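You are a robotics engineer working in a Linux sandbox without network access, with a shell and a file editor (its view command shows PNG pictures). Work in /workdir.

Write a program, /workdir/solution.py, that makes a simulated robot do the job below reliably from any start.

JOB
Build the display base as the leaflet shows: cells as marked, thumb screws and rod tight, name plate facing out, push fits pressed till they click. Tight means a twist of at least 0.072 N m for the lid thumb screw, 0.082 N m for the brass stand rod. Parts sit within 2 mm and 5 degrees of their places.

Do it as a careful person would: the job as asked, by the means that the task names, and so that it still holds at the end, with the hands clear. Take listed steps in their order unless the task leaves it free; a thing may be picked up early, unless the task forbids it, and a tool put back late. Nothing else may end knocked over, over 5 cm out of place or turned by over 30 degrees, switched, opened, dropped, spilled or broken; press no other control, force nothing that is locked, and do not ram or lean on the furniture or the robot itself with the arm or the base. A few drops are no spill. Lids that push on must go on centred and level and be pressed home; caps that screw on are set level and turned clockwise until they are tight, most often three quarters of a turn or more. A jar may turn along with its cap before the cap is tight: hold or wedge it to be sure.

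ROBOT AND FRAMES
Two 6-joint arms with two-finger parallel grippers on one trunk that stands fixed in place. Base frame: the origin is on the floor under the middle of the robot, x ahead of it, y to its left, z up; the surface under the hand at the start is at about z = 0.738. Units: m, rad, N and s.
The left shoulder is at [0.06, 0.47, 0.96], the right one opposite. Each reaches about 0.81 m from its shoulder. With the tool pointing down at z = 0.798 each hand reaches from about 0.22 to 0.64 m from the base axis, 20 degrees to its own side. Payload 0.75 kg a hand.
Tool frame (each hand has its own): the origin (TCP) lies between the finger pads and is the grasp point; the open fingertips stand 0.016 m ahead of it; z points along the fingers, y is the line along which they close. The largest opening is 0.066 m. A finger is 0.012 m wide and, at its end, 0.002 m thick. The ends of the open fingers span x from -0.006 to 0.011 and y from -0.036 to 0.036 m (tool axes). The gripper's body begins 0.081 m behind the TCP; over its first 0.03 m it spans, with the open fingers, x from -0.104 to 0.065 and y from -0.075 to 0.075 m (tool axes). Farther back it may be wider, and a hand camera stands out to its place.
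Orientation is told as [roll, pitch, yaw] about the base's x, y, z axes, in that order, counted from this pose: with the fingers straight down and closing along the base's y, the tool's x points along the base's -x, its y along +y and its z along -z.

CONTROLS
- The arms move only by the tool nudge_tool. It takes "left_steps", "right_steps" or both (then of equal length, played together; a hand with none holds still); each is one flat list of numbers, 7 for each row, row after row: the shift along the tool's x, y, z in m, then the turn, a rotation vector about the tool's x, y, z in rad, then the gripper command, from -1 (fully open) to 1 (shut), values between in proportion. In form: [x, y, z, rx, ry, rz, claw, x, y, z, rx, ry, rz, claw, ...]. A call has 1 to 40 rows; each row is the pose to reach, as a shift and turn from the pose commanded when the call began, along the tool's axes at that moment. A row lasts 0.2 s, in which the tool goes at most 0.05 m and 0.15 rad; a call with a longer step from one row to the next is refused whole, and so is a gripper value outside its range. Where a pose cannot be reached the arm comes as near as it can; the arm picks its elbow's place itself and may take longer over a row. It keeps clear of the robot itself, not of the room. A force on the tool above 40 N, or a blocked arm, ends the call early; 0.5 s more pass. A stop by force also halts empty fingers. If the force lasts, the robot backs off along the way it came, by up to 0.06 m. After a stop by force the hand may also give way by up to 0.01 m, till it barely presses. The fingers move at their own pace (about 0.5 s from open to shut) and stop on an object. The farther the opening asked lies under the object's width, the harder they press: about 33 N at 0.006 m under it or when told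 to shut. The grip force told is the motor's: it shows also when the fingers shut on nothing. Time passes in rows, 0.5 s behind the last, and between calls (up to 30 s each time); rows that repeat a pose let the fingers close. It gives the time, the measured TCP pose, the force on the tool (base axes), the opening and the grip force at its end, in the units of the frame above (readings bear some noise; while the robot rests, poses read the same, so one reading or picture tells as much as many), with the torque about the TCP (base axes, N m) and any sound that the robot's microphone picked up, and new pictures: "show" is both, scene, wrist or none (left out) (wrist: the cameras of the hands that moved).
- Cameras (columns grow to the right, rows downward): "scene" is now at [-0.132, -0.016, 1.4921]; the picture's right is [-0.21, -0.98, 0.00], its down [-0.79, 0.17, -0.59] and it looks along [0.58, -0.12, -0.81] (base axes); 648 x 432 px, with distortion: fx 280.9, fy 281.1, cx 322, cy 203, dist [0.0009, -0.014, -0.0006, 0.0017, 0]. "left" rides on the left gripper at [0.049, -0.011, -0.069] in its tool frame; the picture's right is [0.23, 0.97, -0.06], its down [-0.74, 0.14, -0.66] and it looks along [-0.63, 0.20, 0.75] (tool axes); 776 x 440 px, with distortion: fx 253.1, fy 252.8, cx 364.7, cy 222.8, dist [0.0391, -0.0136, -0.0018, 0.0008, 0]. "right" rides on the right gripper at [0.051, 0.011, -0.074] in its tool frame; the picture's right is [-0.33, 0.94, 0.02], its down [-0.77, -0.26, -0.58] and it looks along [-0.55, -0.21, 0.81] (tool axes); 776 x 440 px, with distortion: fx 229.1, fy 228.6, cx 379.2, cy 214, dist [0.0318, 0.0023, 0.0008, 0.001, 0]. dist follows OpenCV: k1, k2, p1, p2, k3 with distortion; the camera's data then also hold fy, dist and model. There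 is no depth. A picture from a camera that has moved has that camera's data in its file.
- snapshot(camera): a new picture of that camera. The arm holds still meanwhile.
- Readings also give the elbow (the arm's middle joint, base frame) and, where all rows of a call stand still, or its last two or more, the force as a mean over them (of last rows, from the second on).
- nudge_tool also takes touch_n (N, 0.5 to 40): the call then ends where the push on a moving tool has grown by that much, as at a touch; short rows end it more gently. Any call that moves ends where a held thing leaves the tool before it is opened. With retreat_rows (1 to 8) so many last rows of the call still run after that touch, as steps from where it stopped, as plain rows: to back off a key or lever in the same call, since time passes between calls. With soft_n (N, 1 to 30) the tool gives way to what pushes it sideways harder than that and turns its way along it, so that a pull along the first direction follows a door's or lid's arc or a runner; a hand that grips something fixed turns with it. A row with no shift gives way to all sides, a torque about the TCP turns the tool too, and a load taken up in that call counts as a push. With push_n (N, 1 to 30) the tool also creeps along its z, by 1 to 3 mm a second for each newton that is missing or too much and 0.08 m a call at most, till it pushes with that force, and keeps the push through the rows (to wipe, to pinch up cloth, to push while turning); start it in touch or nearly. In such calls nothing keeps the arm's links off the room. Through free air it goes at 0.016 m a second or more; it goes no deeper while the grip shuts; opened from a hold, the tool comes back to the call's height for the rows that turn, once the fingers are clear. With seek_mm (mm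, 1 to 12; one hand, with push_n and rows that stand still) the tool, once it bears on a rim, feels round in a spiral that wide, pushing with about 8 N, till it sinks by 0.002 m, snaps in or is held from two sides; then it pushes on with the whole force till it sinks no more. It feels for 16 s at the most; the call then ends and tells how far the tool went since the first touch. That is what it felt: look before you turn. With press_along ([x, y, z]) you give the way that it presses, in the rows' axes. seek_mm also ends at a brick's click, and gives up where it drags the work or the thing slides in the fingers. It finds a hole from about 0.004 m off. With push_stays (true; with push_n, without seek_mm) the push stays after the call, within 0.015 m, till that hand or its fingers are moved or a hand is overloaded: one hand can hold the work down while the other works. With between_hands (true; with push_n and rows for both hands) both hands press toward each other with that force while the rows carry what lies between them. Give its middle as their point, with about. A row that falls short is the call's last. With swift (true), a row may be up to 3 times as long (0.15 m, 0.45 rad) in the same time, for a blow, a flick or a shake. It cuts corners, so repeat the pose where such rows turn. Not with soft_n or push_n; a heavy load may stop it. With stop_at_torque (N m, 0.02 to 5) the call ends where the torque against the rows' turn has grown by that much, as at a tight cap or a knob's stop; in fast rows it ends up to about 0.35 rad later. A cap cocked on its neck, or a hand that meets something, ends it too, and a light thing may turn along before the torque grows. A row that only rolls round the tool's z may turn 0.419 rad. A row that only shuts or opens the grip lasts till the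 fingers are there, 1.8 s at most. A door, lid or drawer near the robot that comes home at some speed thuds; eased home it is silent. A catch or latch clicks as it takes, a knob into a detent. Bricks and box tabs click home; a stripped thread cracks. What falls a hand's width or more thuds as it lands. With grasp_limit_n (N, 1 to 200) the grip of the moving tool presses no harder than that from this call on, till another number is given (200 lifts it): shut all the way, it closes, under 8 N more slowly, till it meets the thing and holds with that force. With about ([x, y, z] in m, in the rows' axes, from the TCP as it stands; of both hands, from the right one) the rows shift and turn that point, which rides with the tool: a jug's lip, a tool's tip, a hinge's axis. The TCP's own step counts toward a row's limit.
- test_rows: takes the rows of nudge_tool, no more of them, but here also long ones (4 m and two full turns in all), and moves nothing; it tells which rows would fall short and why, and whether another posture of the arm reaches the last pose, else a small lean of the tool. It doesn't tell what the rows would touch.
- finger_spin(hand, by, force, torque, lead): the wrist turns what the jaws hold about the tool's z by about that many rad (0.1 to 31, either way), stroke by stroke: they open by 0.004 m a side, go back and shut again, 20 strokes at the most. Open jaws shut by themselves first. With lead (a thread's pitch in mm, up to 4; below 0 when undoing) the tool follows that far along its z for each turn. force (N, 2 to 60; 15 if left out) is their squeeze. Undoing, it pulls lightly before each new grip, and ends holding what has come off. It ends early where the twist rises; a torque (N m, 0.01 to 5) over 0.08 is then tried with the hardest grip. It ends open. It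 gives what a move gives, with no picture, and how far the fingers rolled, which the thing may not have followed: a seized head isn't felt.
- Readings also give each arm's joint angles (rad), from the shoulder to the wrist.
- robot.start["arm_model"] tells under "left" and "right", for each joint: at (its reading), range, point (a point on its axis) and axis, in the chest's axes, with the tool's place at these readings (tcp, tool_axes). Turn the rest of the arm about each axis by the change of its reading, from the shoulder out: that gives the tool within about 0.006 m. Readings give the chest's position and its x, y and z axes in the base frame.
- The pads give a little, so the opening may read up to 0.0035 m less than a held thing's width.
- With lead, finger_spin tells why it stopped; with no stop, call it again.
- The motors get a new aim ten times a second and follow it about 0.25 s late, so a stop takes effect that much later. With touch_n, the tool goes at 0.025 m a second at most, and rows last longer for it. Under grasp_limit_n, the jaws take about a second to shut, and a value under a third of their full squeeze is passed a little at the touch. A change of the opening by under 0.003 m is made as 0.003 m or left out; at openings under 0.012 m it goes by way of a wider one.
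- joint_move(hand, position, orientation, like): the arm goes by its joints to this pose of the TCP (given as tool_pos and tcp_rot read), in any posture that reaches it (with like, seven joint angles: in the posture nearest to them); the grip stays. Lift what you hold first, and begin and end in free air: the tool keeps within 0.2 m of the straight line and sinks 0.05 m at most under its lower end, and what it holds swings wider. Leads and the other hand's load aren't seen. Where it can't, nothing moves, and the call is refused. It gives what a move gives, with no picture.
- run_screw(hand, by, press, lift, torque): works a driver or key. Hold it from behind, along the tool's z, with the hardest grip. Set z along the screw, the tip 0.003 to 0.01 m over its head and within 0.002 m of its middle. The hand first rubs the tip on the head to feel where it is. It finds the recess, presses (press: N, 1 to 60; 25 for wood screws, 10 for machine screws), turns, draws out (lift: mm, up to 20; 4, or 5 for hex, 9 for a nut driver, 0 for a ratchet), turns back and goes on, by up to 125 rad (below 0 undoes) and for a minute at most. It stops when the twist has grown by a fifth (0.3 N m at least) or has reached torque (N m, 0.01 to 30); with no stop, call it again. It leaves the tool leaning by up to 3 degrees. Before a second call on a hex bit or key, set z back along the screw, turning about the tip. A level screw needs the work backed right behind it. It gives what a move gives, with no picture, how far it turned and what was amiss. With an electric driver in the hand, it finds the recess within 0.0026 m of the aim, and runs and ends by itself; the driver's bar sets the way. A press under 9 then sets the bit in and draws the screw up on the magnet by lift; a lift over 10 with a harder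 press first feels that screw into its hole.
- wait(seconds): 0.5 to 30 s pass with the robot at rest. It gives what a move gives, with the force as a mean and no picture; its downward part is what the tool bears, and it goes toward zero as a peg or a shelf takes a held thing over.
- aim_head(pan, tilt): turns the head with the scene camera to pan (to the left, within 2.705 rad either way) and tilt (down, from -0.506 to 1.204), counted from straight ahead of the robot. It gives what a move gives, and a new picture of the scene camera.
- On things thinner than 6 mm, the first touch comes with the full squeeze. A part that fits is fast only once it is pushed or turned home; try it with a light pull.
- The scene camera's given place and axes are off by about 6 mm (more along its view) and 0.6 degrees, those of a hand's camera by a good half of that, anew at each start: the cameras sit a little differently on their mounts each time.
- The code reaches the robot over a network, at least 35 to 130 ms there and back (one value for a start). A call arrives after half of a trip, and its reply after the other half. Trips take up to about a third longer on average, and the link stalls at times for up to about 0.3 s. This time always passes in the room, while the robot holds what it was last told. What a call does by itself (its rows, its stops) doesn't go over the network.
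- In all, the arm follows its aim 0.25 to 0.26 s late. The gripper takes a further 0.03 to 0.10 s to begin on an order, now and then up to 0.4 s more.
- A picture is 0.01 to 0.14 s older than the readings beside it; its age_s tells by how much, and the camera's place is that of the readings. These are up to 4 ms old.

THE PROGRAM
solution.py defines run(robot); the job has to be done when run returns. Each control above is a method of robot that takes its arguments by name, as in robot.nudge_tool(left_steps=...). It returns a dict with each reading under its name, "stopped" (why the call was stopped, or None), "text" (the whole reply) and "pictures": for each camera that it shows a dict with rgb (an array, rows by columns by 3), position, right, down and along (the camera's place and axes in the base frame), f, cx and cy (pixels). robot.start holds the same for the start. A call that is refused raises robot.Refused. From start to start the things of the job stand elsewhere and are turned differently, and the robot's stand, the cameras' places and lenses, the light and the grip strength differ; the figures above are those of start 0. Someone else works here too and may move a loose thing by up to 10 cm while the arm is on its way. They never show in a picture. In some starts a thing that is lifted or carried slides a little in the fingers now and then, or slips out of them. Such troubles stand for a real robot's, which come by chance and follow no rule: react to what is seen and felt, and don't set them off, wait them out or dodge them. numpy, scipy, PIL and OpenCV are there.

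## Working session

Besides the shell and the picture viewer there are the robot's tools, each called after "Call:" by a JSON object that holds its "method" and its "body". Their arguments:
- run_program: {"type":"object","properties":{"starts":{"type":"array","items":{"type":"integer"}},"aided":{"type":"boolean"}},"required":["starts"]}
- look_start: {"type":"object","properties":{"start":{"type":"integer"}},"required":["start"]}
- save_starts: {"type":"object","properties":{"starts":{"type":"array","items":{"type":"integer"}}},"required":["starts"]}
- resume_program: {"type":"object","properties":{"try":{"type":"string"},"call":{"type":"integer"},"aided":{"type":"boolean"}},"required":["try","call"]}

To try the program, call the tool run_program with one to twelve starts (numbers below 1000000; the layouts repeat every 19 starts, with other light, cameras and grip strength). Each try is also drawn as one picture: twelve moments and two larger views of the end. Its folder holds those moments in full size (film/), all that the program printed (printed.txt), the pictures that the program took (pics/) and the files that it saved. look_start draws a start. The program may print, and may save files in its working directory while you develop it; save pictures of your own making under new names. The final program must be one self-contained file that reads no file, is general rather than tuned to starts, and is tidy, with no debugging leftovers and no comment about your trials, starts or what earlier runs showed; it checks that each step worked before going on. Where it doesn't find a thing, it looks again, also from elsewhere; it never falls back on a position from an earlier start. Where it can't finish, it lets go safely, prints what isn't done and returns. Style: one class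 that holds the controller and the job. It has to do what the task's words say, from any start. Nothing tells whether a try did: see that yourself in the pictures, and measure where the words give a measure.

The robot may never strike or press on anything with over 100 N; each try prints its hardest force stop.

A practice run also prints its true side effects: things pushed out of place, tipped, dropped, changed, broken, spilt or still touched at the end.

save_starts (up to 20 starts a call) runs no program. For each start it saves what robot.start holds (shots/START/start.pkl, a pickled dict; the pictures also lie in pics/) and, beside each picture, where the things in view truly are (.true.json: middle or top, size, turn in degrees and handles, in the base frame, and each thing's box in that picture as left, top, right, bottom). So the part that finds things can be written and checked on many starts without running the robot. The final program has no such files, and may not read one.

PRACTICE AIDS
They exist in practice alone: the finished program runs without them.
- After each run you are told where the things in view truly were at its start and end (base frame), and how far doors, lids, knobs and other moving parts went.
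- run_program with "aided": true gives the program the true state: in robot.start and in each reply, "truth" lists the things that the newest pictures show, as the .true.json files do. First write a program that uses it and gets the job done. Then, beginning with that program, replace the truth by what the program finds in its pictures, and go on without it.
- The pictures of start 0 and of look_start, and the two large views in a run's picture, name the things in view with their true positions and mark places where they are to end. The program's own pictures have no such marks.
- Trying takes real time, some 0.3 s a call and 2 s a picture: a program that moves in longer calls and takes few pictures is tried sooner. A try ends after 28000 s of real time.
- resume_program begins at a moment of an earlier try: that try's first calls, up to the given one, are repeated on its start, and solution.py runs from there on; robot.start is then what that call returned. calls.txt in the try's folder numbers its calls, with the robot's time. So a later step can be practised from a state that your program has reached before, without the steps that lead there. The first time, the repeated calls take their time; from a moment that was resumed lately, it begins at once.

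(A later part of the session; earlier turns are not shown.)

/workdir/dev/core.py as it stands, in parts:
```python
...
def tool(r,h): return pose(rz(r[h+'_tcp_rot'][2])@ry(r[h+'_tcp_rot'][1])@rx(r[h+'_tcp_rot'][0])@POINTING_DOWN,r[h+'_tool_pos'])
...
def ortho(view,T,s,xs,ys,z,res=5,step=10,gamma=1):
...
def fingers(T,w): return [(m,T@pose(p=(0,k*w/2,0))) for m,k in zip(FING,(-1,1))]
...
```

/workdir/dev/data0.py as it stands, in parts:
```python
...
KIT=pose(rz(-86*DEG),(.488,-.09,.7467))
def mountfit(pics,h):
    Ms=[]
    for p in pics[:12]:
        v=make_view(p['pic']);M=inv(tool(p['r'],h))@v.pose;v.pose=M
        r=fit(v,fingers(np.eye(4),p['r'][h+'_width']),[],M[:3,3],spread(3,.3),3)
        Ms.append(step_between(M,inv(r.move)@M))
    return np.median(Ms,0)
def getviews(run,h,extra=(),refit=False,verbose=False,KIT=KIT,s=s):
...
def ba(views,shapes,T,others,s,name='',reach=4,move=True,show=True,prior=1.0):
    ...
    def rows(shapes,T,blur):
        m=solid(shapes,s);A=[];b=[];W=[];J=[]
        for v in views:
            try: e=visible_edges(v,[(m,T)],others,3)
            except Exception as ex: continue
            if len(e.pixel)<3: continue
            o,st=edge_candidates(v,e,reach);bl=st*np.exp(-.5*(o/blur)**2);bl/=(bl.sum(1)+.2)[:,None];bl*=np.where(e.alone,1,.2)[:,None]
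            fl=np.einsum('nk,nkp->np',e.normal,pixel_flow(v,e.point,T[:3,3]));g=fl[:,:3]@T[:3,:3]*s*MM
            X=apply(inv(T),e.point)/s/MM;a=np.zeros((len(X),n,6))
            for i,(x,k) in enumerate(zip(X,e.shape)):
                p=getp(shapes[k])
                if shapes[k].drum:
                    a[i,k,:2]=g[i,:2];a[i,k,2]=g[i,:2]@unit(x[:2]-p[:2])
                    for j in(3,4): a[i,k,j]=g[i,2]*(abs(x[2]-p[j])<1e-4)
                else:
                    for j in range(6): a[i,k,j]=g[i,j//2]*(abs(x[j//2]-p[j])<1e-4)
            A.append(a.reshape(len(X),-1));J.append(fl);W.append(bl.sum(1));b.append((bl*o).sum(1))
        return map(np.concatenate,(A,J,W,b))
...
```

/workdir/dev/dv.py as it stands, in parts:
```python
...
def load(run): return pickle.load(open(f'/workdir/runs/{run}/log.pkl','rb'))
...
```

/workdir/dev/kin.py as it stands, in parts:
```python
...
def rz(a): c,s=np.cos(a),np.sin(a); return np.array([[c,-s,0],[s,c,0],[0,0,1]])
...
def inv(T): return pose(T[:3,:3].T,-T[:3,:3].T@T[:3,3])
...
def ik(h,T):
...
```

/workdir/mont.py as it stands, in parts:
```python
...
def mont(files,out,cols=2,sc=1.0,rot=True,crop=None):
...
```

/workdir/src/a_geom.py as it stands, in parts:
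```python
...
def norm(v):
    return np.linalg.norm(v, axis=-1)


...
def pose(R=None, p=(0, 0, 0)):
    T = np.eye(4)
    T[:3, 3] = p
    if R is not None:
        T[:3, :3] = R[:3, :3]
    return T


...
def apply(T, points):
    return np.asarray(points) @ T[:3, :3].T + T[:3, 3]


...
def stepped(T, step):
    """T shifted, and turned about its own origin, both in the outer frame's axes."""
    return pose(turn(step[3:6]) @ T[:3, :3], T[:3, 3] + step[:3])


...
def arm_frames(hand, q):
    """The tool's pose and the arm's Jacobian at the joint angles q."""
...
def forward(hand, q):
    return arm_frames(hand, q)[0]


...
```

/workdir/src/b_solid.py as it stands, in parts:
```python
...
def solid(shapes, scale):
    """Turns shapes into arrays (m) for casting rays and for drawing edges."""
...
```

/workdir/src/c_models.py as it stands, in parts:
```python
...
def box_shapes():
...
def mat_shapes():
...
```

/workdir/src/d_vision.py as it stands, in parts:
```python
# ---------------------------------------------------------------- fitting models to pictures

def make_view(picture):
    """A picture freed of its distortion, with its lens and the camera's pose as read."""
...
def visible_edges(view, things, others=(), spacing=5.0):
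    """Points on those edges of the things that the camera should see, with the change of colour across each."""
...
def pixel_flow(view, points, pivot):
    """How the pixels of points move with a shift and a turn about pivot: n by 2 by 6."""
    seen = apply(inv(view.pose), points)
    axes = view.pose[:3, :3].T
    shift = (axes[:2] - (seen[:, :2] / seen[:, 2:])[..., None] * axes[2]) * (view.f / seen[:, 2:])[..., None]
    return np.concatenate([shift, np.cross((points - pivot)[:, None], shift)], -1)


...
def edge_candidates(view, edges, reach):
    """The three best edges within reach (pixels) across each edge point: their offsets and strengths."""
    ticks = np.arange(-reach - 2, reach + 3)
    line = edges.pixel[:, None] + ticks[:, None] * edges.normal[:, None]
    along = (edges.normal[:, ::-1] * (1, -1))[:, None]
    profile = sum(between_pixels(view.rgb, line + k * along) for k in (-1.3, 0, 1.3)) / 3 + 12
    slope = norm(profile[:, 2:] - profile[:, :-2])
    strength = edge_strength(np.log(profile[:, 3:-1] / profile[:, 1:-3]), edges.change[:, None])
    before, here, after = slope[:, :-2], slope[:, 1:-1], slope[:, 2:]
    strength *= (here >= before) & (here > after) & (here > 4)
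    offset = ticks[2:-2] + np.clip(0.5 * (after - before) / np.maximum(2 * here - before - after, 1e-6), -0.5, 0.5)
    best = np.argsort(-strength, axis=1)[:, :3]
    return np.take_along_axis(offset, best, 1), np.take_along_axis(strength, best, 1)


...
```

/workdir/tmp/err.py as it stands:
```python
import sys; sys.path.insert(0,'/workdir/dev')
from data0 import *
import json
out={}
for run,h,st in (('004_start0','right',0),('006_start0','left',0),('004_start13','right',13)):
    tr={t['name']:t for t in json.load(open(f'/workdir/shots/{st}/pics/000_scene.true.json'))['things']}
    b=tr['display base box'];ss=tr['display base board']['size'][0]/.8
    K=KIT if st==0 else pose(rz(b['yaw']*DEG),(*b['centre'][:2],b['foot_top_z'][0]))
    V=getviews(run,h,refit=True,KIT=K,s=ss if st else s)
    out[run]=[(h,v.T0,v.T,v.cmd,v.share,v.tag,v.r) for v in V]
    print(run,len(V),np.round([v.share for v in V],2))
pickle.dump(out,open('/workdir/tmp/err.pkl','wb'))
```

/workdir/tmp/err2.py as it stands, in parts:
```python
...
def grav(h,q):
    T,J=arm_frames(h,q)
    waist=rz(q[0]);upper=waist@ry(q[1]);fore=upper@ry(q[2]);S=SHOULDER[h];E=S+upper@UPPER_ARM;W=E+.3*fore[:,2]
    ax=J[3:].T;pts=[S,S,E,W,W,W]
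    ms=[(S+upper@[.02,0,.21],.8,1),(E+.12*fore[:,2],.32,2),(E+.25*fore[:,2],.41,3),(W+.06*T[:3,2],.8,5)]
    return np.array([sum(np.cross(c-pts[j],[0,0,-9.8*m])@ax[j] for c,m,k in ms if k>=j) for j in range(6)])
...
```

View /workdir/tmp/a.png

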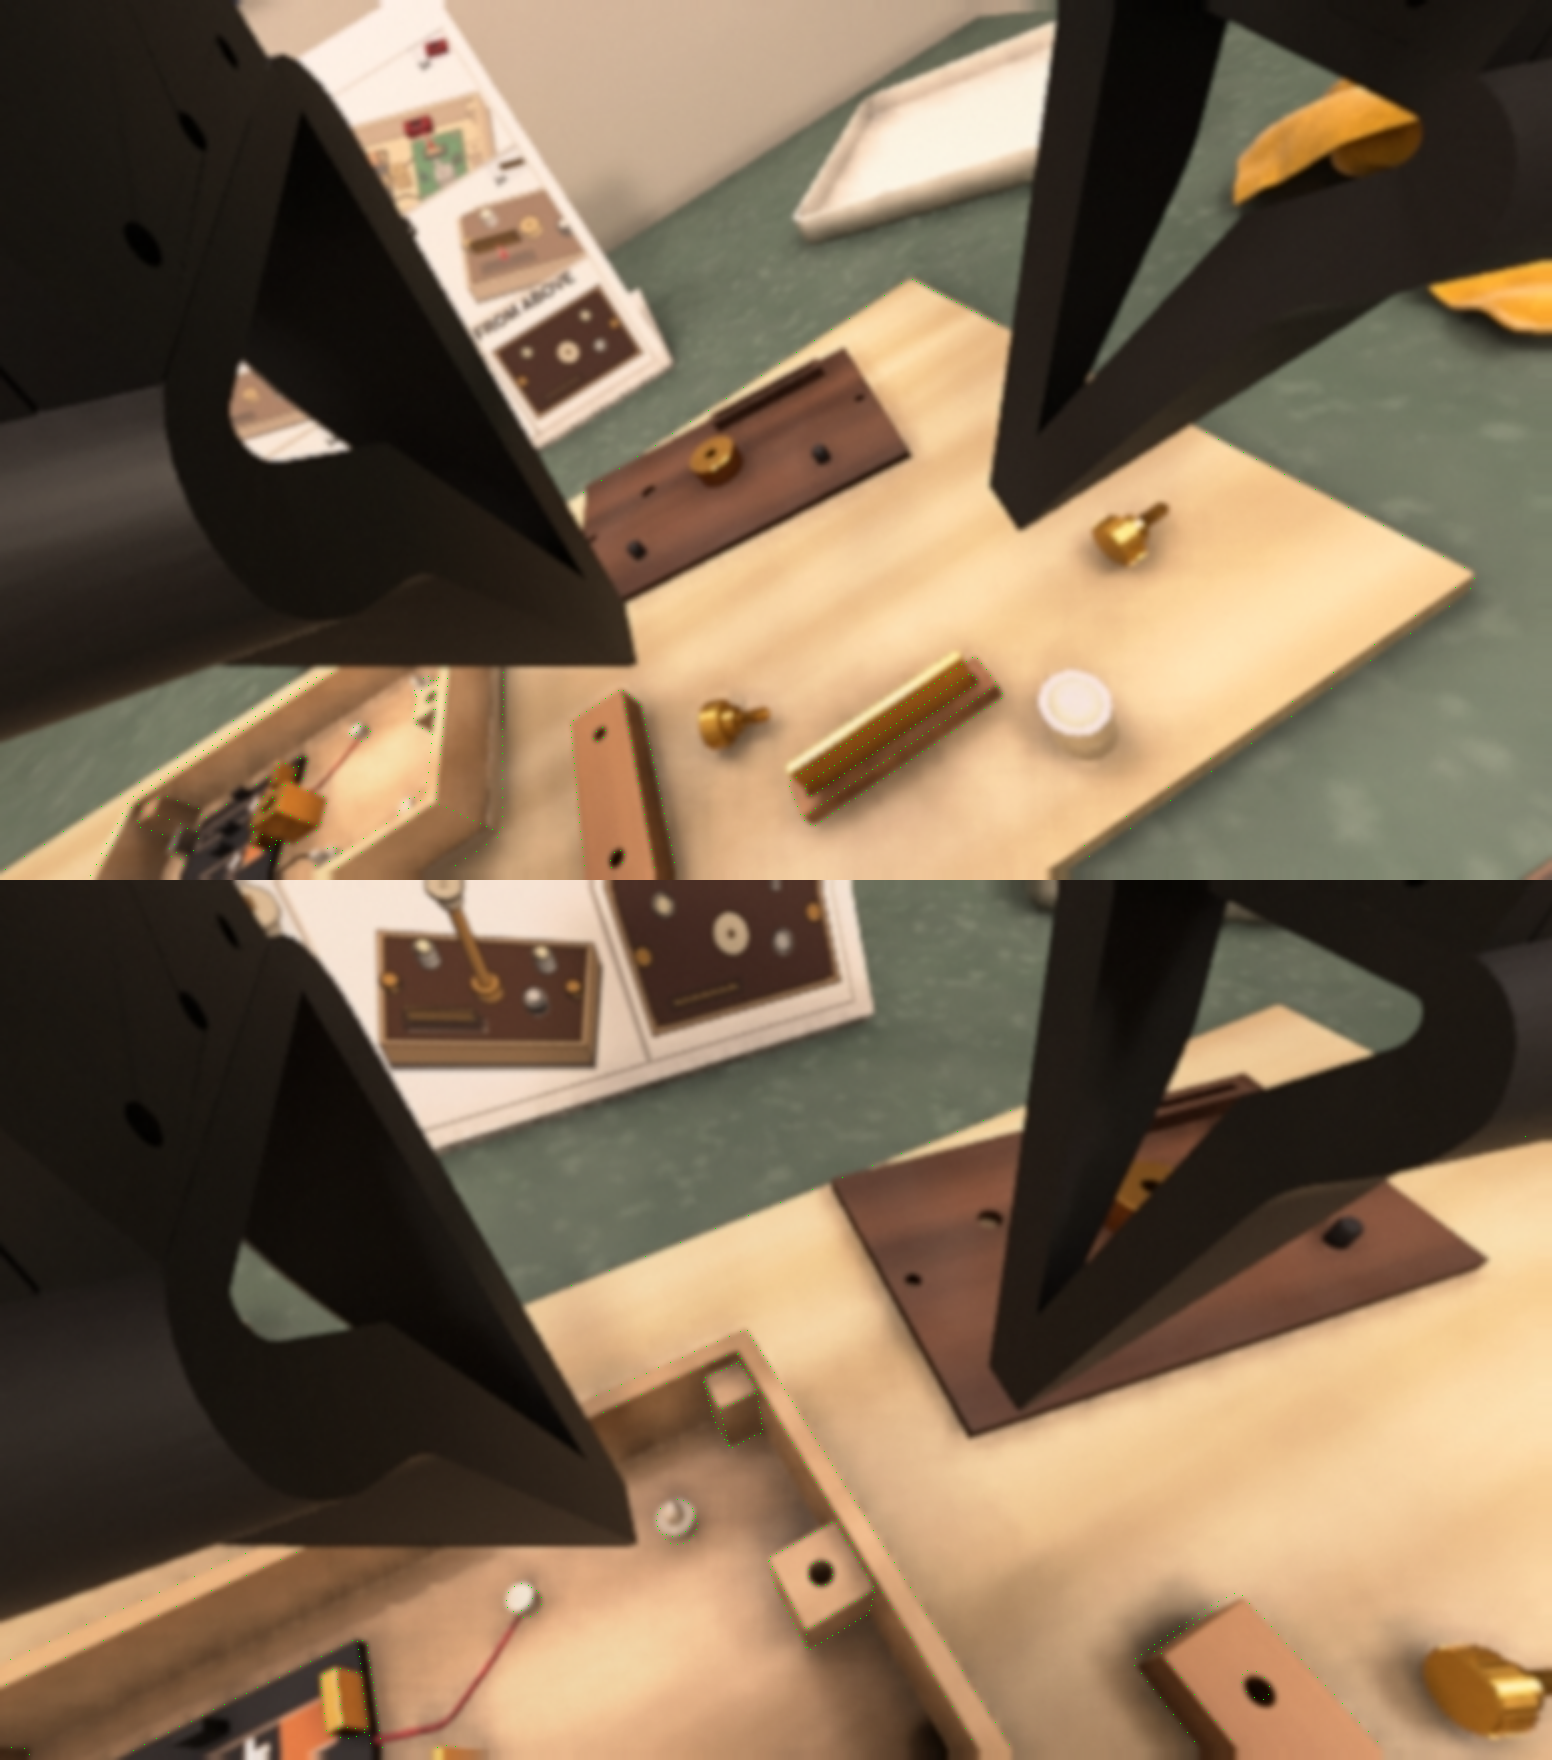

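```bash
cd /workdir && export OMP_NUM_THREADS=1 OPENBLAS_NUM_THREADS=1 && cp src/d_vision.py tmp/d_bak.py && for g in 2.2 0.5; do cp tmp/d_bak.py src/d_vision.py; sed -i "s/slope = norm(profile\[:, 2:\] - profile\[:, :-2\])/lin = (profile - 12).clip(0) ** $g; slope = norm(lin[:, 2:] - lin[:, :-2])/; s/ & (here > 4)//" src/d_vision.py; python3 tmp/err.py >/dev/null; python3 tmp/err3.py | grep -A1 '^00'; done; cp tmp/d_bak.py src/d_vision.py
```

```text
004_start0 [0.16 0.19 0.23 0.04 0.06 0.04] [0.13 0.14 0.26 0.03 0.03 0.05]
 off [ 0.34 -0.1   0.16 -0.   -1.28  2.14] tool [ 3.81  0.1  -0.29  0.07 -0.4   0.1 ] base [-3.06 -2.47 -0.69 -0.02  0.08  0.04] sag [ 0.    0.28 -1.61 -1.66 -5.25  0.  ] scale% -0.026970103991617624 0.049825795883505296
006_start0 [0.98 0.67 0.72 0.13 0.24 0.12] [0.32 0.37 0.2  0.08 0.06 0.04]
 off [ 1.74 -0.37  0.31 -5.26 -0.41 -0.75] tool [ 4.05  0.43 -0.84 -0.03 -0.55 -0.04] base [-2.24  2.91 -0.83 -0.12  0.01  0.32] sag [-0.    0.15 -0.94 -4.47 -5.24  0.  ] scale% 0.22558129115171346 0.11504689433532232
--
004_start13 [0.55 0.51 0.54 0.24 0.23 0.14] [0.54 0.38 0.31 0.14 0.15 0.08]
 off [-0.51  0.1   0.41  1.72 -1.31  3.99] tool [ 3.92 -0.06 -0.32  0.02 -0.42  0.13] base [-3.74 -2.19  1.65 -0.1  -0.1  -0.1 ] sag [ 0.   -0.01 -1.91 -1.95 -9.2   0.  ] scale% -0.20595308900406806 0.06621807750281299
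004_start0 [0.16 0.18 0.17 0.04 0.05 0.04] [0.18 0.14 0.17 0.03 0.04 0.04]
 off [ 0.34 -0.01  0.08  0.   -1.34  2.06] tool [ 4.   -0.06 -1.23 -0.02 -0.4   0.1 ] base [-2.97 -2.39  0.26  0.02  0.03  0.04] sag [-0.    0.15 -0.99 -0.55 -0.81  0.  ] scale% -0.0308646178609809 0.04978107701353987
006_start0 [1.02 0.75 0.67 0.12 0.22 0.14] [0.33 0.36 0.26 0.11 0.1  0.04]
 off [ 1.71 -0.17  0.42 -5.27 -0.53 -0.72] tool [ 3.74  0.48 -0.5   0.04 -0.62 -0.04] base [-2.67  4.11  1.29 -0.14  0.04  0.31] sag [ 0.   -0.24 -1.44 -1.27 -0.01  0.  ] scale% -0.04153512888668496 0.11841486197494627
--
004_start13 [0.58 0.46 0.67 0.32 0.21 0.18] [0.64 0.33 0.35 0.18 0.12 0.12]
 off [-0.5   0.02  0.35  1.7  -1.42  3.91] tool [ 4.14 -0.01 -1.04 -0.12 -0.53  0.13] base [-3.68 -2.14  2.49 -0.11 -0.02 -0.1 ] sag [-0.   -0.06 -0.88  3.59 -3.33  0.  ] scale% -0.15653927043202284 0.06468782548138442
```

```bash
cd /workdir && export OMP_NUM_THREADS=1 OPENBLAS_NUM_THREADS=1 && cat > tmp/servo.py <<'E'
import sys; sys.path.insert(0,'/workdir/dev')
from core import *
import kin
np.set_printoptions(precision=3,suppress=True,linewidth=170)
exec(open('/workdir/tmp/err2.py').read().split('D=pickle')[1].split('\n',1)[1].split('for run')[0])
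for run,h in (('004_start0','right'),('004_start13','right'),('006_start0','left')):
    L=[l for l in load(run)['log'] if l[0]==h];E=[];G=[];Tq=[];S=[];prev=None
    for _,Ts,r in L:
        q=kin.ik(h,tool(r,h));qc=kin.ik(h,Ts[-1]);J=arm_frames(h,q)[1]
        if prev is not None and abs(qc-q).max()<.1:
            E.append(qc-q);G.append(grav(h,q));Tq.append(J.T@np.r_[r[h+'_wrist_force'],r[h+'_moment']]);S.append(q-prev)
        prev=q
    E,G,Tq,S=map(np.array,(E,G,Tq,S));print(run,len(E))
    for j in range(6):
        A=np.c_[E[:,j],G[:,j],np.ones(len(E))];x=np.linalg.lstsq(A,Tq[:,j],rcond=None)[0]
        m=abs(S[:,j])>.02;B=np.c_[np.sign(S[m,j]),G[m,j],np.ones(m.sum())];y=np.linalg.lstsq(B,E[m,j],rcond=None)[0]
        y2=np.linalg.lstsq(B[:,:2],E[m,j],rcond=None)[0]
        print(j,'torque=',x,'res %.3f of %.3f'%((A@x-Tq[:,j]).std(),Tq[:,j].std()),' lead mrad=',y*1e3,'res %.1f'%((B@y-E[m,j]).std()*1e3),y2*1e3,'res %.1f'%((B[:,:2]@y2-E[m,j]).std()*1e3),'g',G[:,j].min().round(1),G[:,j].max().round(1))
print(r['text'])
E
python3 tmp/servo.py
```

```text
004_start0 135
0 torque= [-6.755  0.     0.04 ] res 0.330 of 0.331  lead mrad= [1.219 0.    0.159] res 2.7 [1.249 0.   ] res 2.7 g 0.0 0.0
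1 torque= [7.511 0.001 0.407] res 0.652 of 0.660  lead mrad= [14.161 -2.186 -1.406] res 4.2 [14.271 -2.364] res 4.2 g 5.2 9.5
2 torque= [-180.288   -0.151   -1.204] res 1.207 of 1.834  lead mrad= [ 6.313 -3.786  3.635] res 5.4 [ 6.479 -2.702] res 5.4 g 2.5 3.7
3 torque= [-2.412  0.119 -0.012] res 0.107 of 0.107  lead mrad= [  3.46  -16.155  -0.619] res 2.9 [  3.545 -14.426] res 2.9 g -0.1 0.2
4 torque= [103.167  -2.12   -0.102] res 1.259 of 1.374  lead mrad= [  2.194 -25.837  -0.01 ] res 4.1 [  2.195 -25.851] res 4.1 g -0.2 0.2
5 torque= [-0.155  0.    -0.008] res 0.025 of 0.025  lead mrad= [3.456 0.    0.356] res 4.1 [ 3.705 -0.   ] res 4.1 g -0.0 0.0
004_start13 135
0 torque= [-55.212   0.      0.037] res 0.311 of 0.409  lead mrad= [ 0.284  0.    -0.406] res 4.2 [0.175 0.   ] res 4.2 g 0.0 0.0
1 torque= [-12.      0.067  -0.644] res 1.364 of 1.377  lead mrad= [16.355 -2.942  4.636] res 5.5 [15.92  -2.348] res 5.6 g 3.0 9.6
2 torque= [-117.542    0.717   -3.444] res 1.299 of 1.920  lead mrad= [  8.748   0.816 -11.159] res 8.0 [ 8.182 -2.551] res 8.0 g 2.5 3.7
3 torque= [-29.183  -0.759   0.021] res 0.156 of 0.179  lead mrad= [  2.608 -22.634   1.501] res 3.2 [  2.646 -18.469] res 3.2 g -0.2 0.2
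4 torque= [102.509  -1.404   0.12 ] res 1.231 of 1.432  lead mrad= [  4.823 -16.183   0.096] res 5.2 [  4.828 -16.196] res 5.2 g -0.2 0.2
5 torque= [-5.779  0.     0.   ] res 0.036 of 0.048  lead mrad= [ 3.936  0.    -2.733] res 5.2 [ 2.023 -0.   ] res 5.4 g -0.0 0.0
006_start0 31
0 torque= [24.496  0.     0.009] res 0.487 of 0.489  lead mrad= [ 0.789  0.    -0.157] res 1.5 [0.823 0.   ] res 1.5 g 0.0 0.0
1 torque= [ 6.911  0.254 -1.189] res 0.401 of 0.519  lead mrad= [11.596 -3.622  6.345] res 3.1 [11.069 -2.717] res 3.3 g 4.1 9.2
2 torque= [-120.056    0.716   -2.683] res 1.639 of 1.916  lead mrad= [  4.456   2.072 -12.542] res 7.2 [ 4.31  -1.628] res 7.3 g 2.8 3.9
3 torque= [-1.491  0.526 -0.025] res 0.132 of 0.144  lead mrad= [  1.665 -15.165  -0.909] res 2.4 [  1.657 -12.962] res 2.4 g -0.2 0.2
4 torque= [-50.014  -5.871   0.245] res 1.265 of 1.351  lead mrad= [ 4.773 21.346 -1.491] res 4.0 [ 4.431 16.87 ] res 4.0 g -0.1 0.2
5 torque= [-0.707  0.    -0.001] res 0.036 of 0.036  lead mrad= [1.83  0.    1.018] res 3.7 [2.125 0.   ] res 3.7 g -0.0 0.0
clock: 77.0
left_tool_pos: [0.4004, 0.1505, 0.9871]
left_tcp_rot: [-0.023, -0.679, -1.558]
left_wrist_force: [4.9, -2.3, 0.2]
left_mean force: [5.65, -3.3, 0.08]
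left_moment: [0.07, -0.1, 0.0]
left_width: 0.0659
left_grip_force: 0.0
left_joint angles: [0.515, 0.18, 0.0, 1.737, 0.719, 0.998, -1.386]
left_elbow: [0.158, 0.4149, 1.2441]
right_tool_pos: [0.2996, -0.5994, 0.995]
right_tcp_rot: [0.011, 0.021, 0.003]
right_wrist_force: [3.7, -2.3, 1.5]
right_mean force: [3.67, -1.94, 1.01]
right_moment: [0.08, 0.1, -0.02]
right_width: 0.0659
right_grip_force: 0.0
right_joint angles: [-0.494, -0.244, 0.0, 2.053, -0.002, 1.356, -0.497]
right_elbow: [0.047, -0.4631, 1.2659]
left joints allow a turn about the tool's z of: [1.571, -4.363]
chest position: [0.0002, 0.0001, 0.9601]
chest axes: [[1.0, 0.0, 0.0], [0.0, 1.0, 0.0], [0.0, 0.0, 1.0]]
head pan, tilt: [-0.209, 0.942]
```

```bash
cd /workdir && export OMP_NUM_THREADS=1 OPENBLAS_NUM_THREADS=1 && python3 tmp/err.py >/dev/null; cat > tmp/err5.py <<'E'
import sys; sys.path.insert(0,'/workdir/dev')
from data0 import *
import json
np.set_printoptions(precision=3,suppress=True,linewidth=170)
U=np.array([1e3,1e3,1e3,57,57,57])
for run,h,st in (('004_start0','right',0),('006_start0','left',0),('004_start13','right',13)):
    tr={t['name']:t for t in json.load(open(f'/workdir/shots/{st}/pics/000_scene.true.json'))['things']}
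    b=tr['display base box'];ss=tr['display base board']['size'][0]/.8 if st else s
    K=KIT if st==0 else pose(rz(b['yaw']*DEG),(*b['centre'][:2],b['foot_top_z'][0]))
    V=getviews(run,h,KIT=K,s=ss);th=[(solid(box_shapes(),ss),K),(solid(mat_shapes(),ss),K)]
    H=np.zeros((7,7));g=np.zeros(7)
    for v in V:
        e=visible_edges(v,th,fingers(v.T,v.w),3)
        if len(e.pixel)<300: continue
        o,sg=edge_candidates(v,e,3);bl=sg*np.exp(-.5*(o/1.2)**2);bl/=(bl.sum(1)+.2)[:,None];W=bl.sum(1);r=(bl*o).sum(1)
        J=np.einsum('nk,nkp->np',e.normal,pixel_flow(v,e.point,K[:3,3]));x=(e.pixel-v.centre);r2=((x/v.f)**2).sum(1);rad=(x*e.normal).sum(1)
        A=np.c_[x*e.normal*.01,e.normal,rad*r2*.01,rad*r2**2*.01,x[:,1]*e.normal[:,0]*.01]
        JJ=np.linalg.inv((J.T*W)@J);AJ=(A.T*W)@J
        H+=(A.T*W)@A-AJ@JJ@AJ.T;g+=A.T@r-AJ@JJ@(J.T@r)
    print(run,'fx% fy% cx cy k1 k2 skew',np.linalg.solve(H,g),np.sqrt(np.diag(np.linalg.inv(H))))
    P=[p for p in load(run)['pics'] if p['cam']==h]
    print([k for k in P[0]['pic']],P[0]['pic']['dist'],P[0]['pic'].get('model'))
    if st:
        for i in range(0,77,6): print(i,P[i]['tag'],mountfit(P[i:i+2],h)*U,P[i]['pic']['age_s'],P[i]['r']['stopped'])
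E
python3 tmp/err5.py
```

```text
004_start0 fx% fy% cx cy k1 k2 skew [-0.145 -0.268 -0.353 -0.223 -0.013  0.006 -0.024] [0.057 0.054 0.091 0.144 0.034 0.014 0.029]
['position', 'right', 'down', 'along', 'f', 'cx', 'cy', 'fy', 'dist', 'model', 'age_s', 'rgb'] [0.032 0.002 0.001 0.001 0.   ] radial
006_start0 fx% fy% cx cy k1 k2 skew [-0.247 -0.044  0.332 -1.717  0.215 -0.098 -0.066] [0.171 0.188 0.35  0.425 0.124 0.067 0.081]
['position', 'right', 'down', 'along', 'f', 'cx', 'cy', 'fy', 'dist', 'model', 'age_s', 'rgb'] [ 0.039 -0.014 -0.002  0.001  0.   ] radial
004_start13 fx% fy% cx cy k1 k2 skew [ 0.176 -0.049 -0.196  2.051  0.315 -0.198 -0.019] [0.065 0.065 0.132 0.227 0.059 0.037 0.029]
['position', 'right', 'down', 'along', 'f', 'cx', 'cy', 'fy', 'dist', 'model', 'age_s', 'rgb'] [ 0.052 -0.035 -0.001 -0.003  0.   ] radial
0 box [-3.094  1.83  -8.013  0.25   0.226  0.458] 0.024 None
6 box [-2.829  2.047 -7.927  0.194  0.152  0.407] 0.046 None
12 box [-2.9    1.764 -8.107  0.134  0.075  0.367] 0.039 None
18 box [-2.984  2.069 -8.163  0.275  0.164  0.393] 0.039 None
24 box [-3.082  1.933 -8.164  0.28   0.16   0.407] 0.026 None
30 lid [-2.945  1.888 -8.229  0.154  0.099  0.351] 0.021 None
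36 lid [-3.074  1.887 -8.034  0.267  0.18   0.408] 0.031 None
42 small [-3.016  2.012 -8.026  0.202  0.258  0.383] 0.024 None
48 small [-3.16   2.067 -7.899  0.229  0.174  0.441] 0.031 None
54 finger [-3.186  1.93  -8.413  0.21   0.25   0.495] 0.022 None
60 finger [-4.198  0.916 -4.986 -0.     0.135  0.37 ] 0.028 None
66 step [-3.045  1.747 -8.173  0.195  0.238  0.377] 0.038 None
72 step [-3.092  1.99  -8.334  0.224  0.231  0.399] 0.047 None
```

```bash
cd /workdir && export OMP_NUM_THREADS=1 OPENBLAS_NUM_THREADS=1 && cat > tmp/err6.py <<'E'
import sys; sys.path.insert(0,'/workdir/dev')
from data0 import *
import json,kin
from scipy.optimize import least_squares
np.set_printoptions(precision=2,suppress=True,linewidth=170)
exec(open('/workdir/tmp/err2.py').read().split('D=pickle')[1].split('\n',1)[1].split('for run')[0])
U=np.array([1e3,1e3,1e3,57,57,57])
for run,h,st in (('004_start0','right',0),('006_start0','left',0),('004_start13','right',13)):
    tr={t['name']:t for t in json.load(open(f'/workdir/shots/{st}/pics/000_scene.true.json'))['things']}
    b=tr['display base box'];ss=tr['display base board']['size'][0]/.8 if st else s
    K=KIT if st==0 else pose(rz(b['yaw']*DEG),(*b['centre'][:2],b['foot_top_z'][0]))
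    V=getviews(run,h,KIT=K,s=ss);th=[(solid(box_shapes(),ss),K),(solid(mat_shapes(),ss),K)];O=[];c=K[:3,3]
    for v in V:
        e=visible_edges(v,th,fingers(v.T,v.w),4)
        if len(e.pixel)<200: continue
        o,sg=edge_candidates(v,e,3);bl=sg*np.exp(-.5*(o/1.2)**2);bl/=(bl.sum(1)+.2)[:,None];W=bl.sum(1);r=(bl*o).sum(1)/(W+1e-9);m=(W>.4)&e.alone
        q=kin.ik(h,v.T0);O.append((v,q,grav(h,q),e.point[m],(e.pixel+r[:,None]*e.normal)[m],e.normal[m]))
    M=inv(V[0].T)@V[0].pose
    for lens in (0,1):
        sd=np.r_[[.04]*6,[.003]*3,[.01]*3,[.003]*3,.001,.001,.01,0,.005,.01,.05,.05,0,.02,np.array([.01,.01,3,3,.01,.01])*lens]
        def cam(p,q,g):
            T=forward(h,q+p[:6]+p[18:24]*g)@stepped(np.eye(4),p[6:12])@M;T=stepped(pose(p=c),p[12:18])@pose(p=-c)@T;T[:3,3]+=p[24]*(T[:3,3]-c);return T
        def res(x,raw=False):
            p=x*sd;o=[]
            for v,q,g,P,px,n in O:
                a=apply(inv(cam(p,q,g)),P);a=a[:,:2]/a[:,2:];r2=(a*a).sum(1)[:,None]
                o.append(((a*(1+p[29]*r2+p[30]*r2*r2)*v.f*(1+p[25:27])+v.centre+p[27:29]-px)*n).sum(1))
            return o if raw else np.r_[np.concatenate(o),x*.5]
        r=least_squares(res,np.zeros(31),loss='soft_l1',f_scale=.5,max_nfev=8);p=r.x*sd;R=res(r.x,True)
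        print(run,'rms',np.concatenate(R).std().round(3),' off',p[:6]*57,'tool',p[6:12]*U,'\n base',p[12:18]*U,'sag',p[18:24]*1e3,'scale%',round(p[24]*100,2),'lens',p[25:]*[100,100,1,1,100,100])
        E=[]
        for (v,q,g,P,px,n),rr in zip(O,R):
            J=np.einsum('nk,nkp->np',n,pixel_flow(v,P,P[np.argmin(norm(P-v.T[:3,3]))]));d=np.linalg.lstsq(J,rr,rcond=None)[0];E.append(np.r_[d*U,rr.std(),(rr-J@d).std()])
        print('   ',np.sqrt((np.array(E)**2).mean(0)))
    if st:
        for o,e in list(zip(O,E))[::2]: print(o[0].tag,e)
E
python3 tmp/err6.py
```

```text
004_start0 rms 1.079  off [ 0.21 -0.36  0.03  0.26 -1.19  1.81] tool [ 2.99 -0.2  -0.25  0.02  0.04  0.11] 
 base [-0.58 -0.32 -0.03  0.   -0.   -0.04] sag [0.   0.41 1.68 6.18 1.02 0.  ] scale% 0.72 lens [0. 0. 0. 0. 0. 0.]
    [0.58 0.43 0.58 0.39 0.61 0.14 1.01 0.4 ]
004_start0 rms 1.153  off [ 0.22 -0.37  0.01  0.29 -1.17  1.68] tool [ 2.36 -0.11 -0.22  0.01 -0.01  0.1 ] 
 base [-0.58 -0.34 -0.02  0.   -0.   -0.03] sag [ 0.    0.46  1.58  4.87  1.04 -0.  ] scale% 0.61 lens [-0.   -0.22  0.67  0.53 -0.12 -0.1 ]
    [0.57 0.57 0.61 0.38 0.65 0.13 1.09 0.43]
006_start0 rms 1.449  off [ 1.5  -0.4   0.81 -5.11 -0.59 -1.15] tool [ 0.9   0.19  0.2  -0.03 -0.09 -0.07] 
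 base [-0.62  0.24  0.01 -0.   -0.    0.25] sag [ 0.   -0.39 -1.6  -4.22 -4.91  0.  ] scale% 1.15 lens [0. 0. 0. 0. 0. 0.]
    [1.2  0.96 1.79 0.61 0.41 0.12 1.37 0.56]
006_start0 rms 1.393  off [ 1.52 -0.38  0.8  -5.11 -0.57 -1.09] tool [ 0.82  0.06  0.22 -0.02 -0.1  -0.07] 
 base [-0.62  0.23  0.01 -0.   -0.    0.25] sag [ 0.   -0.3  -1.64 -3.97 -5.62 -0.  ] scale% 1.13 lens [-0.01 -0.06 -0.43 -0.29 -0.06 -0.08]
    [1.11 0.93 1.63 0.59 0.39 0.11 1.35 0.57]
004_start13 rms 2.451  off [-0.65 -0.48  0.3   2.3  -0.94  3.34] tool [ 2.55 -0.57 -0.08 -0.   -0.03  0.21] 
 base [-0.53 -0.06  0.08  0.   -0.   -0.17] sag [-0.    0.35  0.96  2.06 -3.23  0.  ] scale% 0.46 lens [0. 0. 0. 0. 0. 0.]
    [1.3  1.17 1.05 0.4  0.96 0.29 2.2  0.54]
004_start13 rms 2.0  off [-0.57 -0.62  0.32  2.1  -1.07  3.46] tool [ 2.59 -0.36 -0.14 -0.02 -0.06  0.22] 
 base [-0.66 -0.18  0.12  0.   -0.   -0.18] sag [-0.    0.53  1.29  2.63 -4.48  0.  ] scale% 0.51 lens [-0.04 -0.2   0.67  0.29 -0.12 -0.09]
    [1.11 0.95 0.79 0.37 0.79 0.27 1.74 0.55]
box [-0.34 -0.7   0.04  0.25 -0.22 -0.15  0.81  0.55]
box [-0.69  0.89  1.05  0.23  0.06  0.33  2.68  0.46]
box [-0.47 -0.71  0.47  0.28 -0.44  0.07  0.96  0.5 ]
box [-0.43  0.05  0.45  0.39 -0.35  0.21  1.29  0.51]
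box [-0.53  0.45  0.23  0.35 -0.5   0.15  1.1   0.45]
box [-0.06  0.11 -0.06  0.18 -1.14 -0.21  0.88  0.44]
box [-0.46  0.44 -0.17  0.29 -0.92 -0.12  1.27  0.46]
box [-0.56  0.1   0.52 -0.25 -1.05 -0.29  1.34  0.41]
box [-0.05  0.6   0.43 -0.37 -0.7  -0.16  1.65  0.39]
box [-0.26  1.61  0.66 -0.07 -0.76  0.05  1.7   0.43]
box [ 0.56  0.23  0.56 -0.46 -0.43 -0.04  1.35  0.4 ]
box [-0.37 -0.93 -1.13 -0.17  0.15  0.08  1.17  0.56]
box [ 1.87  1.84  0.86  0.35 -0.56  0.05  1.61  0.47]
box [ 0.69  1.    0.8  -0.05 -0.5  -0.22  1.51  0.54]
box [ 3.14  1.16 -0.84 -0.13 -0.94 -0.07  2.28  0.41]
small [ 0.21 -1.38  0.01 -0.14  0.19  0.12  0.94  0.57]
small [ 0.   -0.97  4.2  -1.51  0.02 -0.11  1.73  0.51]
small [ 0.35 -0.13  0.05  0.12 -0.29  0.17  0.82  0.45]
small [ 0.14  0.14 -0.3  -0.11 -0.49  0.19  1.21  1.03]
small [ 0.04  1.01 -0.41 -0.39 -0.57  0.16  2.02  0.55]
small [ 0.96  0.55 -0.08 -0.49 -0.51  0.27  1.33  0.67]
finger [-1.4  -1.3   0.5   0.38 -0.38 -0.05  2.22  0.55]
finger [-1.2  -1.7   1.11  0.11  0.11 -0.15  3.29  0.61]
finger [-1.48 -1.51  1.43  0.01  0.12 -0.09  3.33  0.57]
finger [-0.5  -1.71  0.11  0.24 -0.35  0.14  3.56  0.61]
step [-1.45 -0.52  0.55 -0.24 -1.15 -0.5   1.43  0.55]
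step [-1.74 -0.14  0.55 -0.4  -1.18 -0.43  1.75  0.58]
step [-1.55 -0.26  0.45 -0.32 -1.19 -0.52  1.43  0.56]
step [-1.64 -0.33  0.54 -0.27 -1.15 -0.57  1.48  0.5 ]
step [-1.94 -0.18  0.69 -0.44 -1.11 -0.5   1.87  0.58]
step [-1.76 -0.34  0.43 -0.33 -1.16 -0.51  1.55  0.54]
step [-1.73 -0.49  0.54 -0.2  -1.16 -0.47  1.52  0.54]
step [-1.89 -0.51  0.4  -0.37 -1.17 -0.46  1.73  0.58]
```

```bash
cd /workdir && export OMP_NUM_THREADS=1 OPENBLAS_NUM_THREADS=1 && python3 - <<'E'
t=open('tmp/err6.py').read()
t=t.replace("r=least_squares(res,np.zeros(31),loss='soft_l1',f_scale=.5,max_nfev=8);p=r.x*sd;R=res(r.x,True)","""x=np.zeros(31)
        for it in range(5):
            r0=res(x);J=np.array([(res(x+d*1e-3)-r0)*1e3 for d in np.eye(31)]).T;w=1/np.sqrt(1+(r0/(.5 if it>1 else 50))**2);w[-31:]=1;x-=np.linalg.solve((J.T*w)@J,(J.T*w)@r0)
        p=x*sd;R=res(x,True)""").replace("[::2]: print","[::3]: print")
open('tmp/err6.py','w').write(t)
E
python3 tmp/err6.py
```

```text
004_start0 rms 0.477  off [ 0.36 -0.17  0.02  0.02 -1.27  1.97] tool [ 3.96 -0.17 -0.72  0.03 -0.45  0.13] 
 base [-2.6  -2.49 -0.83 -0.03  0.05 -0.03] sag [ 0.    0.24 -0.43  0.2  -1.88  0.  ] scale% 0.05 lens [0. 0. 0. 0. 0. 0.]
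    [0.16 0.18 0.2  0.04 0.06 0.06 0.46 0.4 ]
004_start0 rms 0.468  off [ 0.32 -0.19  0.    0.03 -1.27  2.01] tool [ 4.13 -0.44 -0.57  0.05 -0.41  0.12] 
 base [-2.82 -2.26 -0.89 -0.03  0.06  0.01] sag [ 0.    0.23 -0.3   2.04 -0.47  0.  ] scale% 0.07 lens [ 0.05  0.01 -0.58 -0.19  0.06 -0.02]
    [0.15 0.17 0.18 0.04 0.05 0.05 0.45 0.4 ]
006_start0 rms 0.624  off [ 1.76 -0.04  0.25 -5.24 -0.55 -0.74] tool [ 3.71  0.12  0.38 -0.05 -0.64 -0.05] 
 base [-3.28  3.77  3.01 -0.21 -0.03  0.27] sag [ 0.   -0.14 -0.99 -2.81  2.55  0.  ] scale% -0.02 lens [0. 0. 0. 0. 0. 0.]
    [0.25 0.46 0.83 0.13 0.17 0.06 0.63 0.56]
006_start0 rms 0.614  off [ 1.74 -0.54  0.48 -5.21 -0.6  -0.74] tool [ 3.29  0.03  2.41  0.01 -0.52 -0.04] 
 base [-3.23  3.68  1.25 -0.09  0.18  0.27] sag [ 0.    0.17 -0.92 -1.23  3.21  0.  ] scale% -0.01 lens [-0.23 -0.26 -0.39 -1.01 -0.25  0.1 ]
    [0.3  0.5  0.79 0.12 0.17 0.07 0.62 0.56]
004_start13 rms 0.925  off [-0.37  0.97 -0.04  1.71 -1.71  3.81] tool [ 4.12 -0.48  1.47 -0.2  -0.51  0.23] 
 base [-1.71 -2.35 10.31  0.2  -0.33 -0.24] sag [ 0.   -0.75  1.36 10.85  3.88  0.  ] scale% -0.0 lens [0. 0. 0. 0. 0. 0.]
    [0.52 0.32 0.7  0.34 0.19 0.2  0.84 0.54]
004_start13 rms 0.893  off [-0.43  0.71 -0.11  1.71 -1.71  3.86] tool [ 4.69 -0.86  2.22 -0.17 -0.31  0.25] 
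 base [-2.25 -1.82  8.69  0.14 -0.24 -0.2 ] sag [ 0.   -0.73  2.43 13.72  5.14  0.  ] scale% 0.05 lens [-0.07  0.01 -1.62 -1.8   0.28 -0.22]
    [0.47 0.27 0.71 0.31 0.18 0.18 0.82 0.55]
box [ 0.03 -0.01  0.03  0.06 -0.06 -0.03  0.52  0.5 ]
box [ 0.2   0.26  0.04 -0.02 -0.03 -0.04  0.63  0.48]
box [-0.05  0.22  0.26 -0.1  -0.01 -0.06  0.75  0.58]
box [ 0.24  0.04 -0.08  0.02 -0.08  0.09  0.62  0.49]
box [0.21 0.14 0.15 0.1  0.06 0.07 0.57 0.46]
box [-0.07 -0.05 -0.16  0.13  0.08  0.04  0.4   0.35]
box [ 0.39  0.33  0.33  0.02  0.08 -0.18  0.7   0.43]
box [ 0.03 -0.07 -0.08  0.03  0.12  0.03  0.48  0.45]
box [ 0.13 -0.17  0.24  0.03 -0.12 -0.03  0.61  0.48]
box [-0.12  0.24  0.19  0.04  0.14  0.07  0.57  0.48]
small [ 0.2  -0.29  0.1  -0.03 -0.   -0.11  0.7   0.59]
small [ 0.13 -0.29 -0.02  0.    0.08  0.14  0.82  0.74]
small [ 0.54  0.27 -0.03 -0.3   0.09  0.26  1.34  1.07]
small [-0.06 -0.22  0.51  0.42 -0.23 -0.21  0.8   0.74]
finger [-0.81  0.02  0.17 -0.01 -0.01 -0.07  0.97  0.56]
finger [-0.8   0.17  1.09 -0.39  0.43 -0.24  0.82  0.69]
finger [-0.14 -0.08  0.02 -0.27  0.06  0.09  0.67  0.6 ]
step [-0.39 -0.46 -0.87  0.42 -0.68 -0.02  0.83  0.6 ]
step [-0.66 -0.06  0.37 -0.28 -0.08 -0.33  0.78  0.54]
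step [-0.77  0.11  0.47 -0.28  0.03 -0.3   0.95  0.52]
step [-0.82 -0.13  0.34 -0.29 -0.03 -0.34  0.89  0.52]
step [-0.65 -0.2   0.55 -0.35 -0.02 -0.31  0.84  0.54]
```

```bash
cd /workdir && export OMP_NUM_THREADS=1 OPENBLAS_NUM_THREADS=1 && cat > tmp/lay.py <<'E'
import sys; sys.path.insert(0,'/workdir/dev')
from core import *
import json,collections
ims=[];P=collections.defaultdict(list)
for st in range(19):
    L=[]
    for c in ('scene','left','right'):
        for t in json.load(open(f'/workdir/shots/{st}/pics/000_{c}.true.json'))['things']:
            if not any(t['name']==u['name'] and t['centre']==u['centre'] for u in L): L.append(t)
    tr={t['name']:t for t in L}
    b=tr['display base box'];ss=tr['display base board']['size'][0]/.8
    K=pose(rz(b['yaw']*DEG),(*b['centre'][:2],b['foot_top_z'][0]))
    for t in L: P[t['name']].append(apply(inv(K),t['centre'])/MM)
    v=make_view(pickle.load(open(f'/workdir/shots/{st}/start.pkl','rb'))['pictures']['scene'])
    im=ortho(v,K,1,(-620,620),(-260,340),-9,.4,100);cv2.putText(im,str(st),(470,230),0,.5,(255,0,255),2);ims.append(im)
mont(ims,'/workdir/tmp/a.png',4,1,False)
for k,v in P.items(): print(k,len(v),np.min(v,0).round(),np.max(v,0).round())
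E
python3 tmp/lay.py
```

```text
base lid 19 [195.  -4.   8.] [322.  69.   9.]
name plate 19 [ 218. -139.   11.] [256. -86.  12.]
battery cell 57 [-426. -163.   -2.] [115. 115.   9.]
dimmer board 19 [-410. -104.   10.] [-144.   62.   23.]
flasher module 19 [-404. -145.   -4.] [-144.  134.    5.]
lid thumb screw 38 [-178. -165.    7.] [338.  26.   8.]
dimmer cap 19 [-407. -147.   -1.] [300. 149.   7.]
uplight lamp 38 [-346. -146.    9.] [350.  33.  10.]
brass stand rod 19 [-339.   25.   64.] [-319.   65.   68.]
hull mount 19 [-352.   75.    4.] [ 93. 153.  14.]
display base box 19 [-0. -0. 15.] [ 0.  0. 17.]
display base board 19 [ -1. -20.   8.] [  1. -18.   9.]
```

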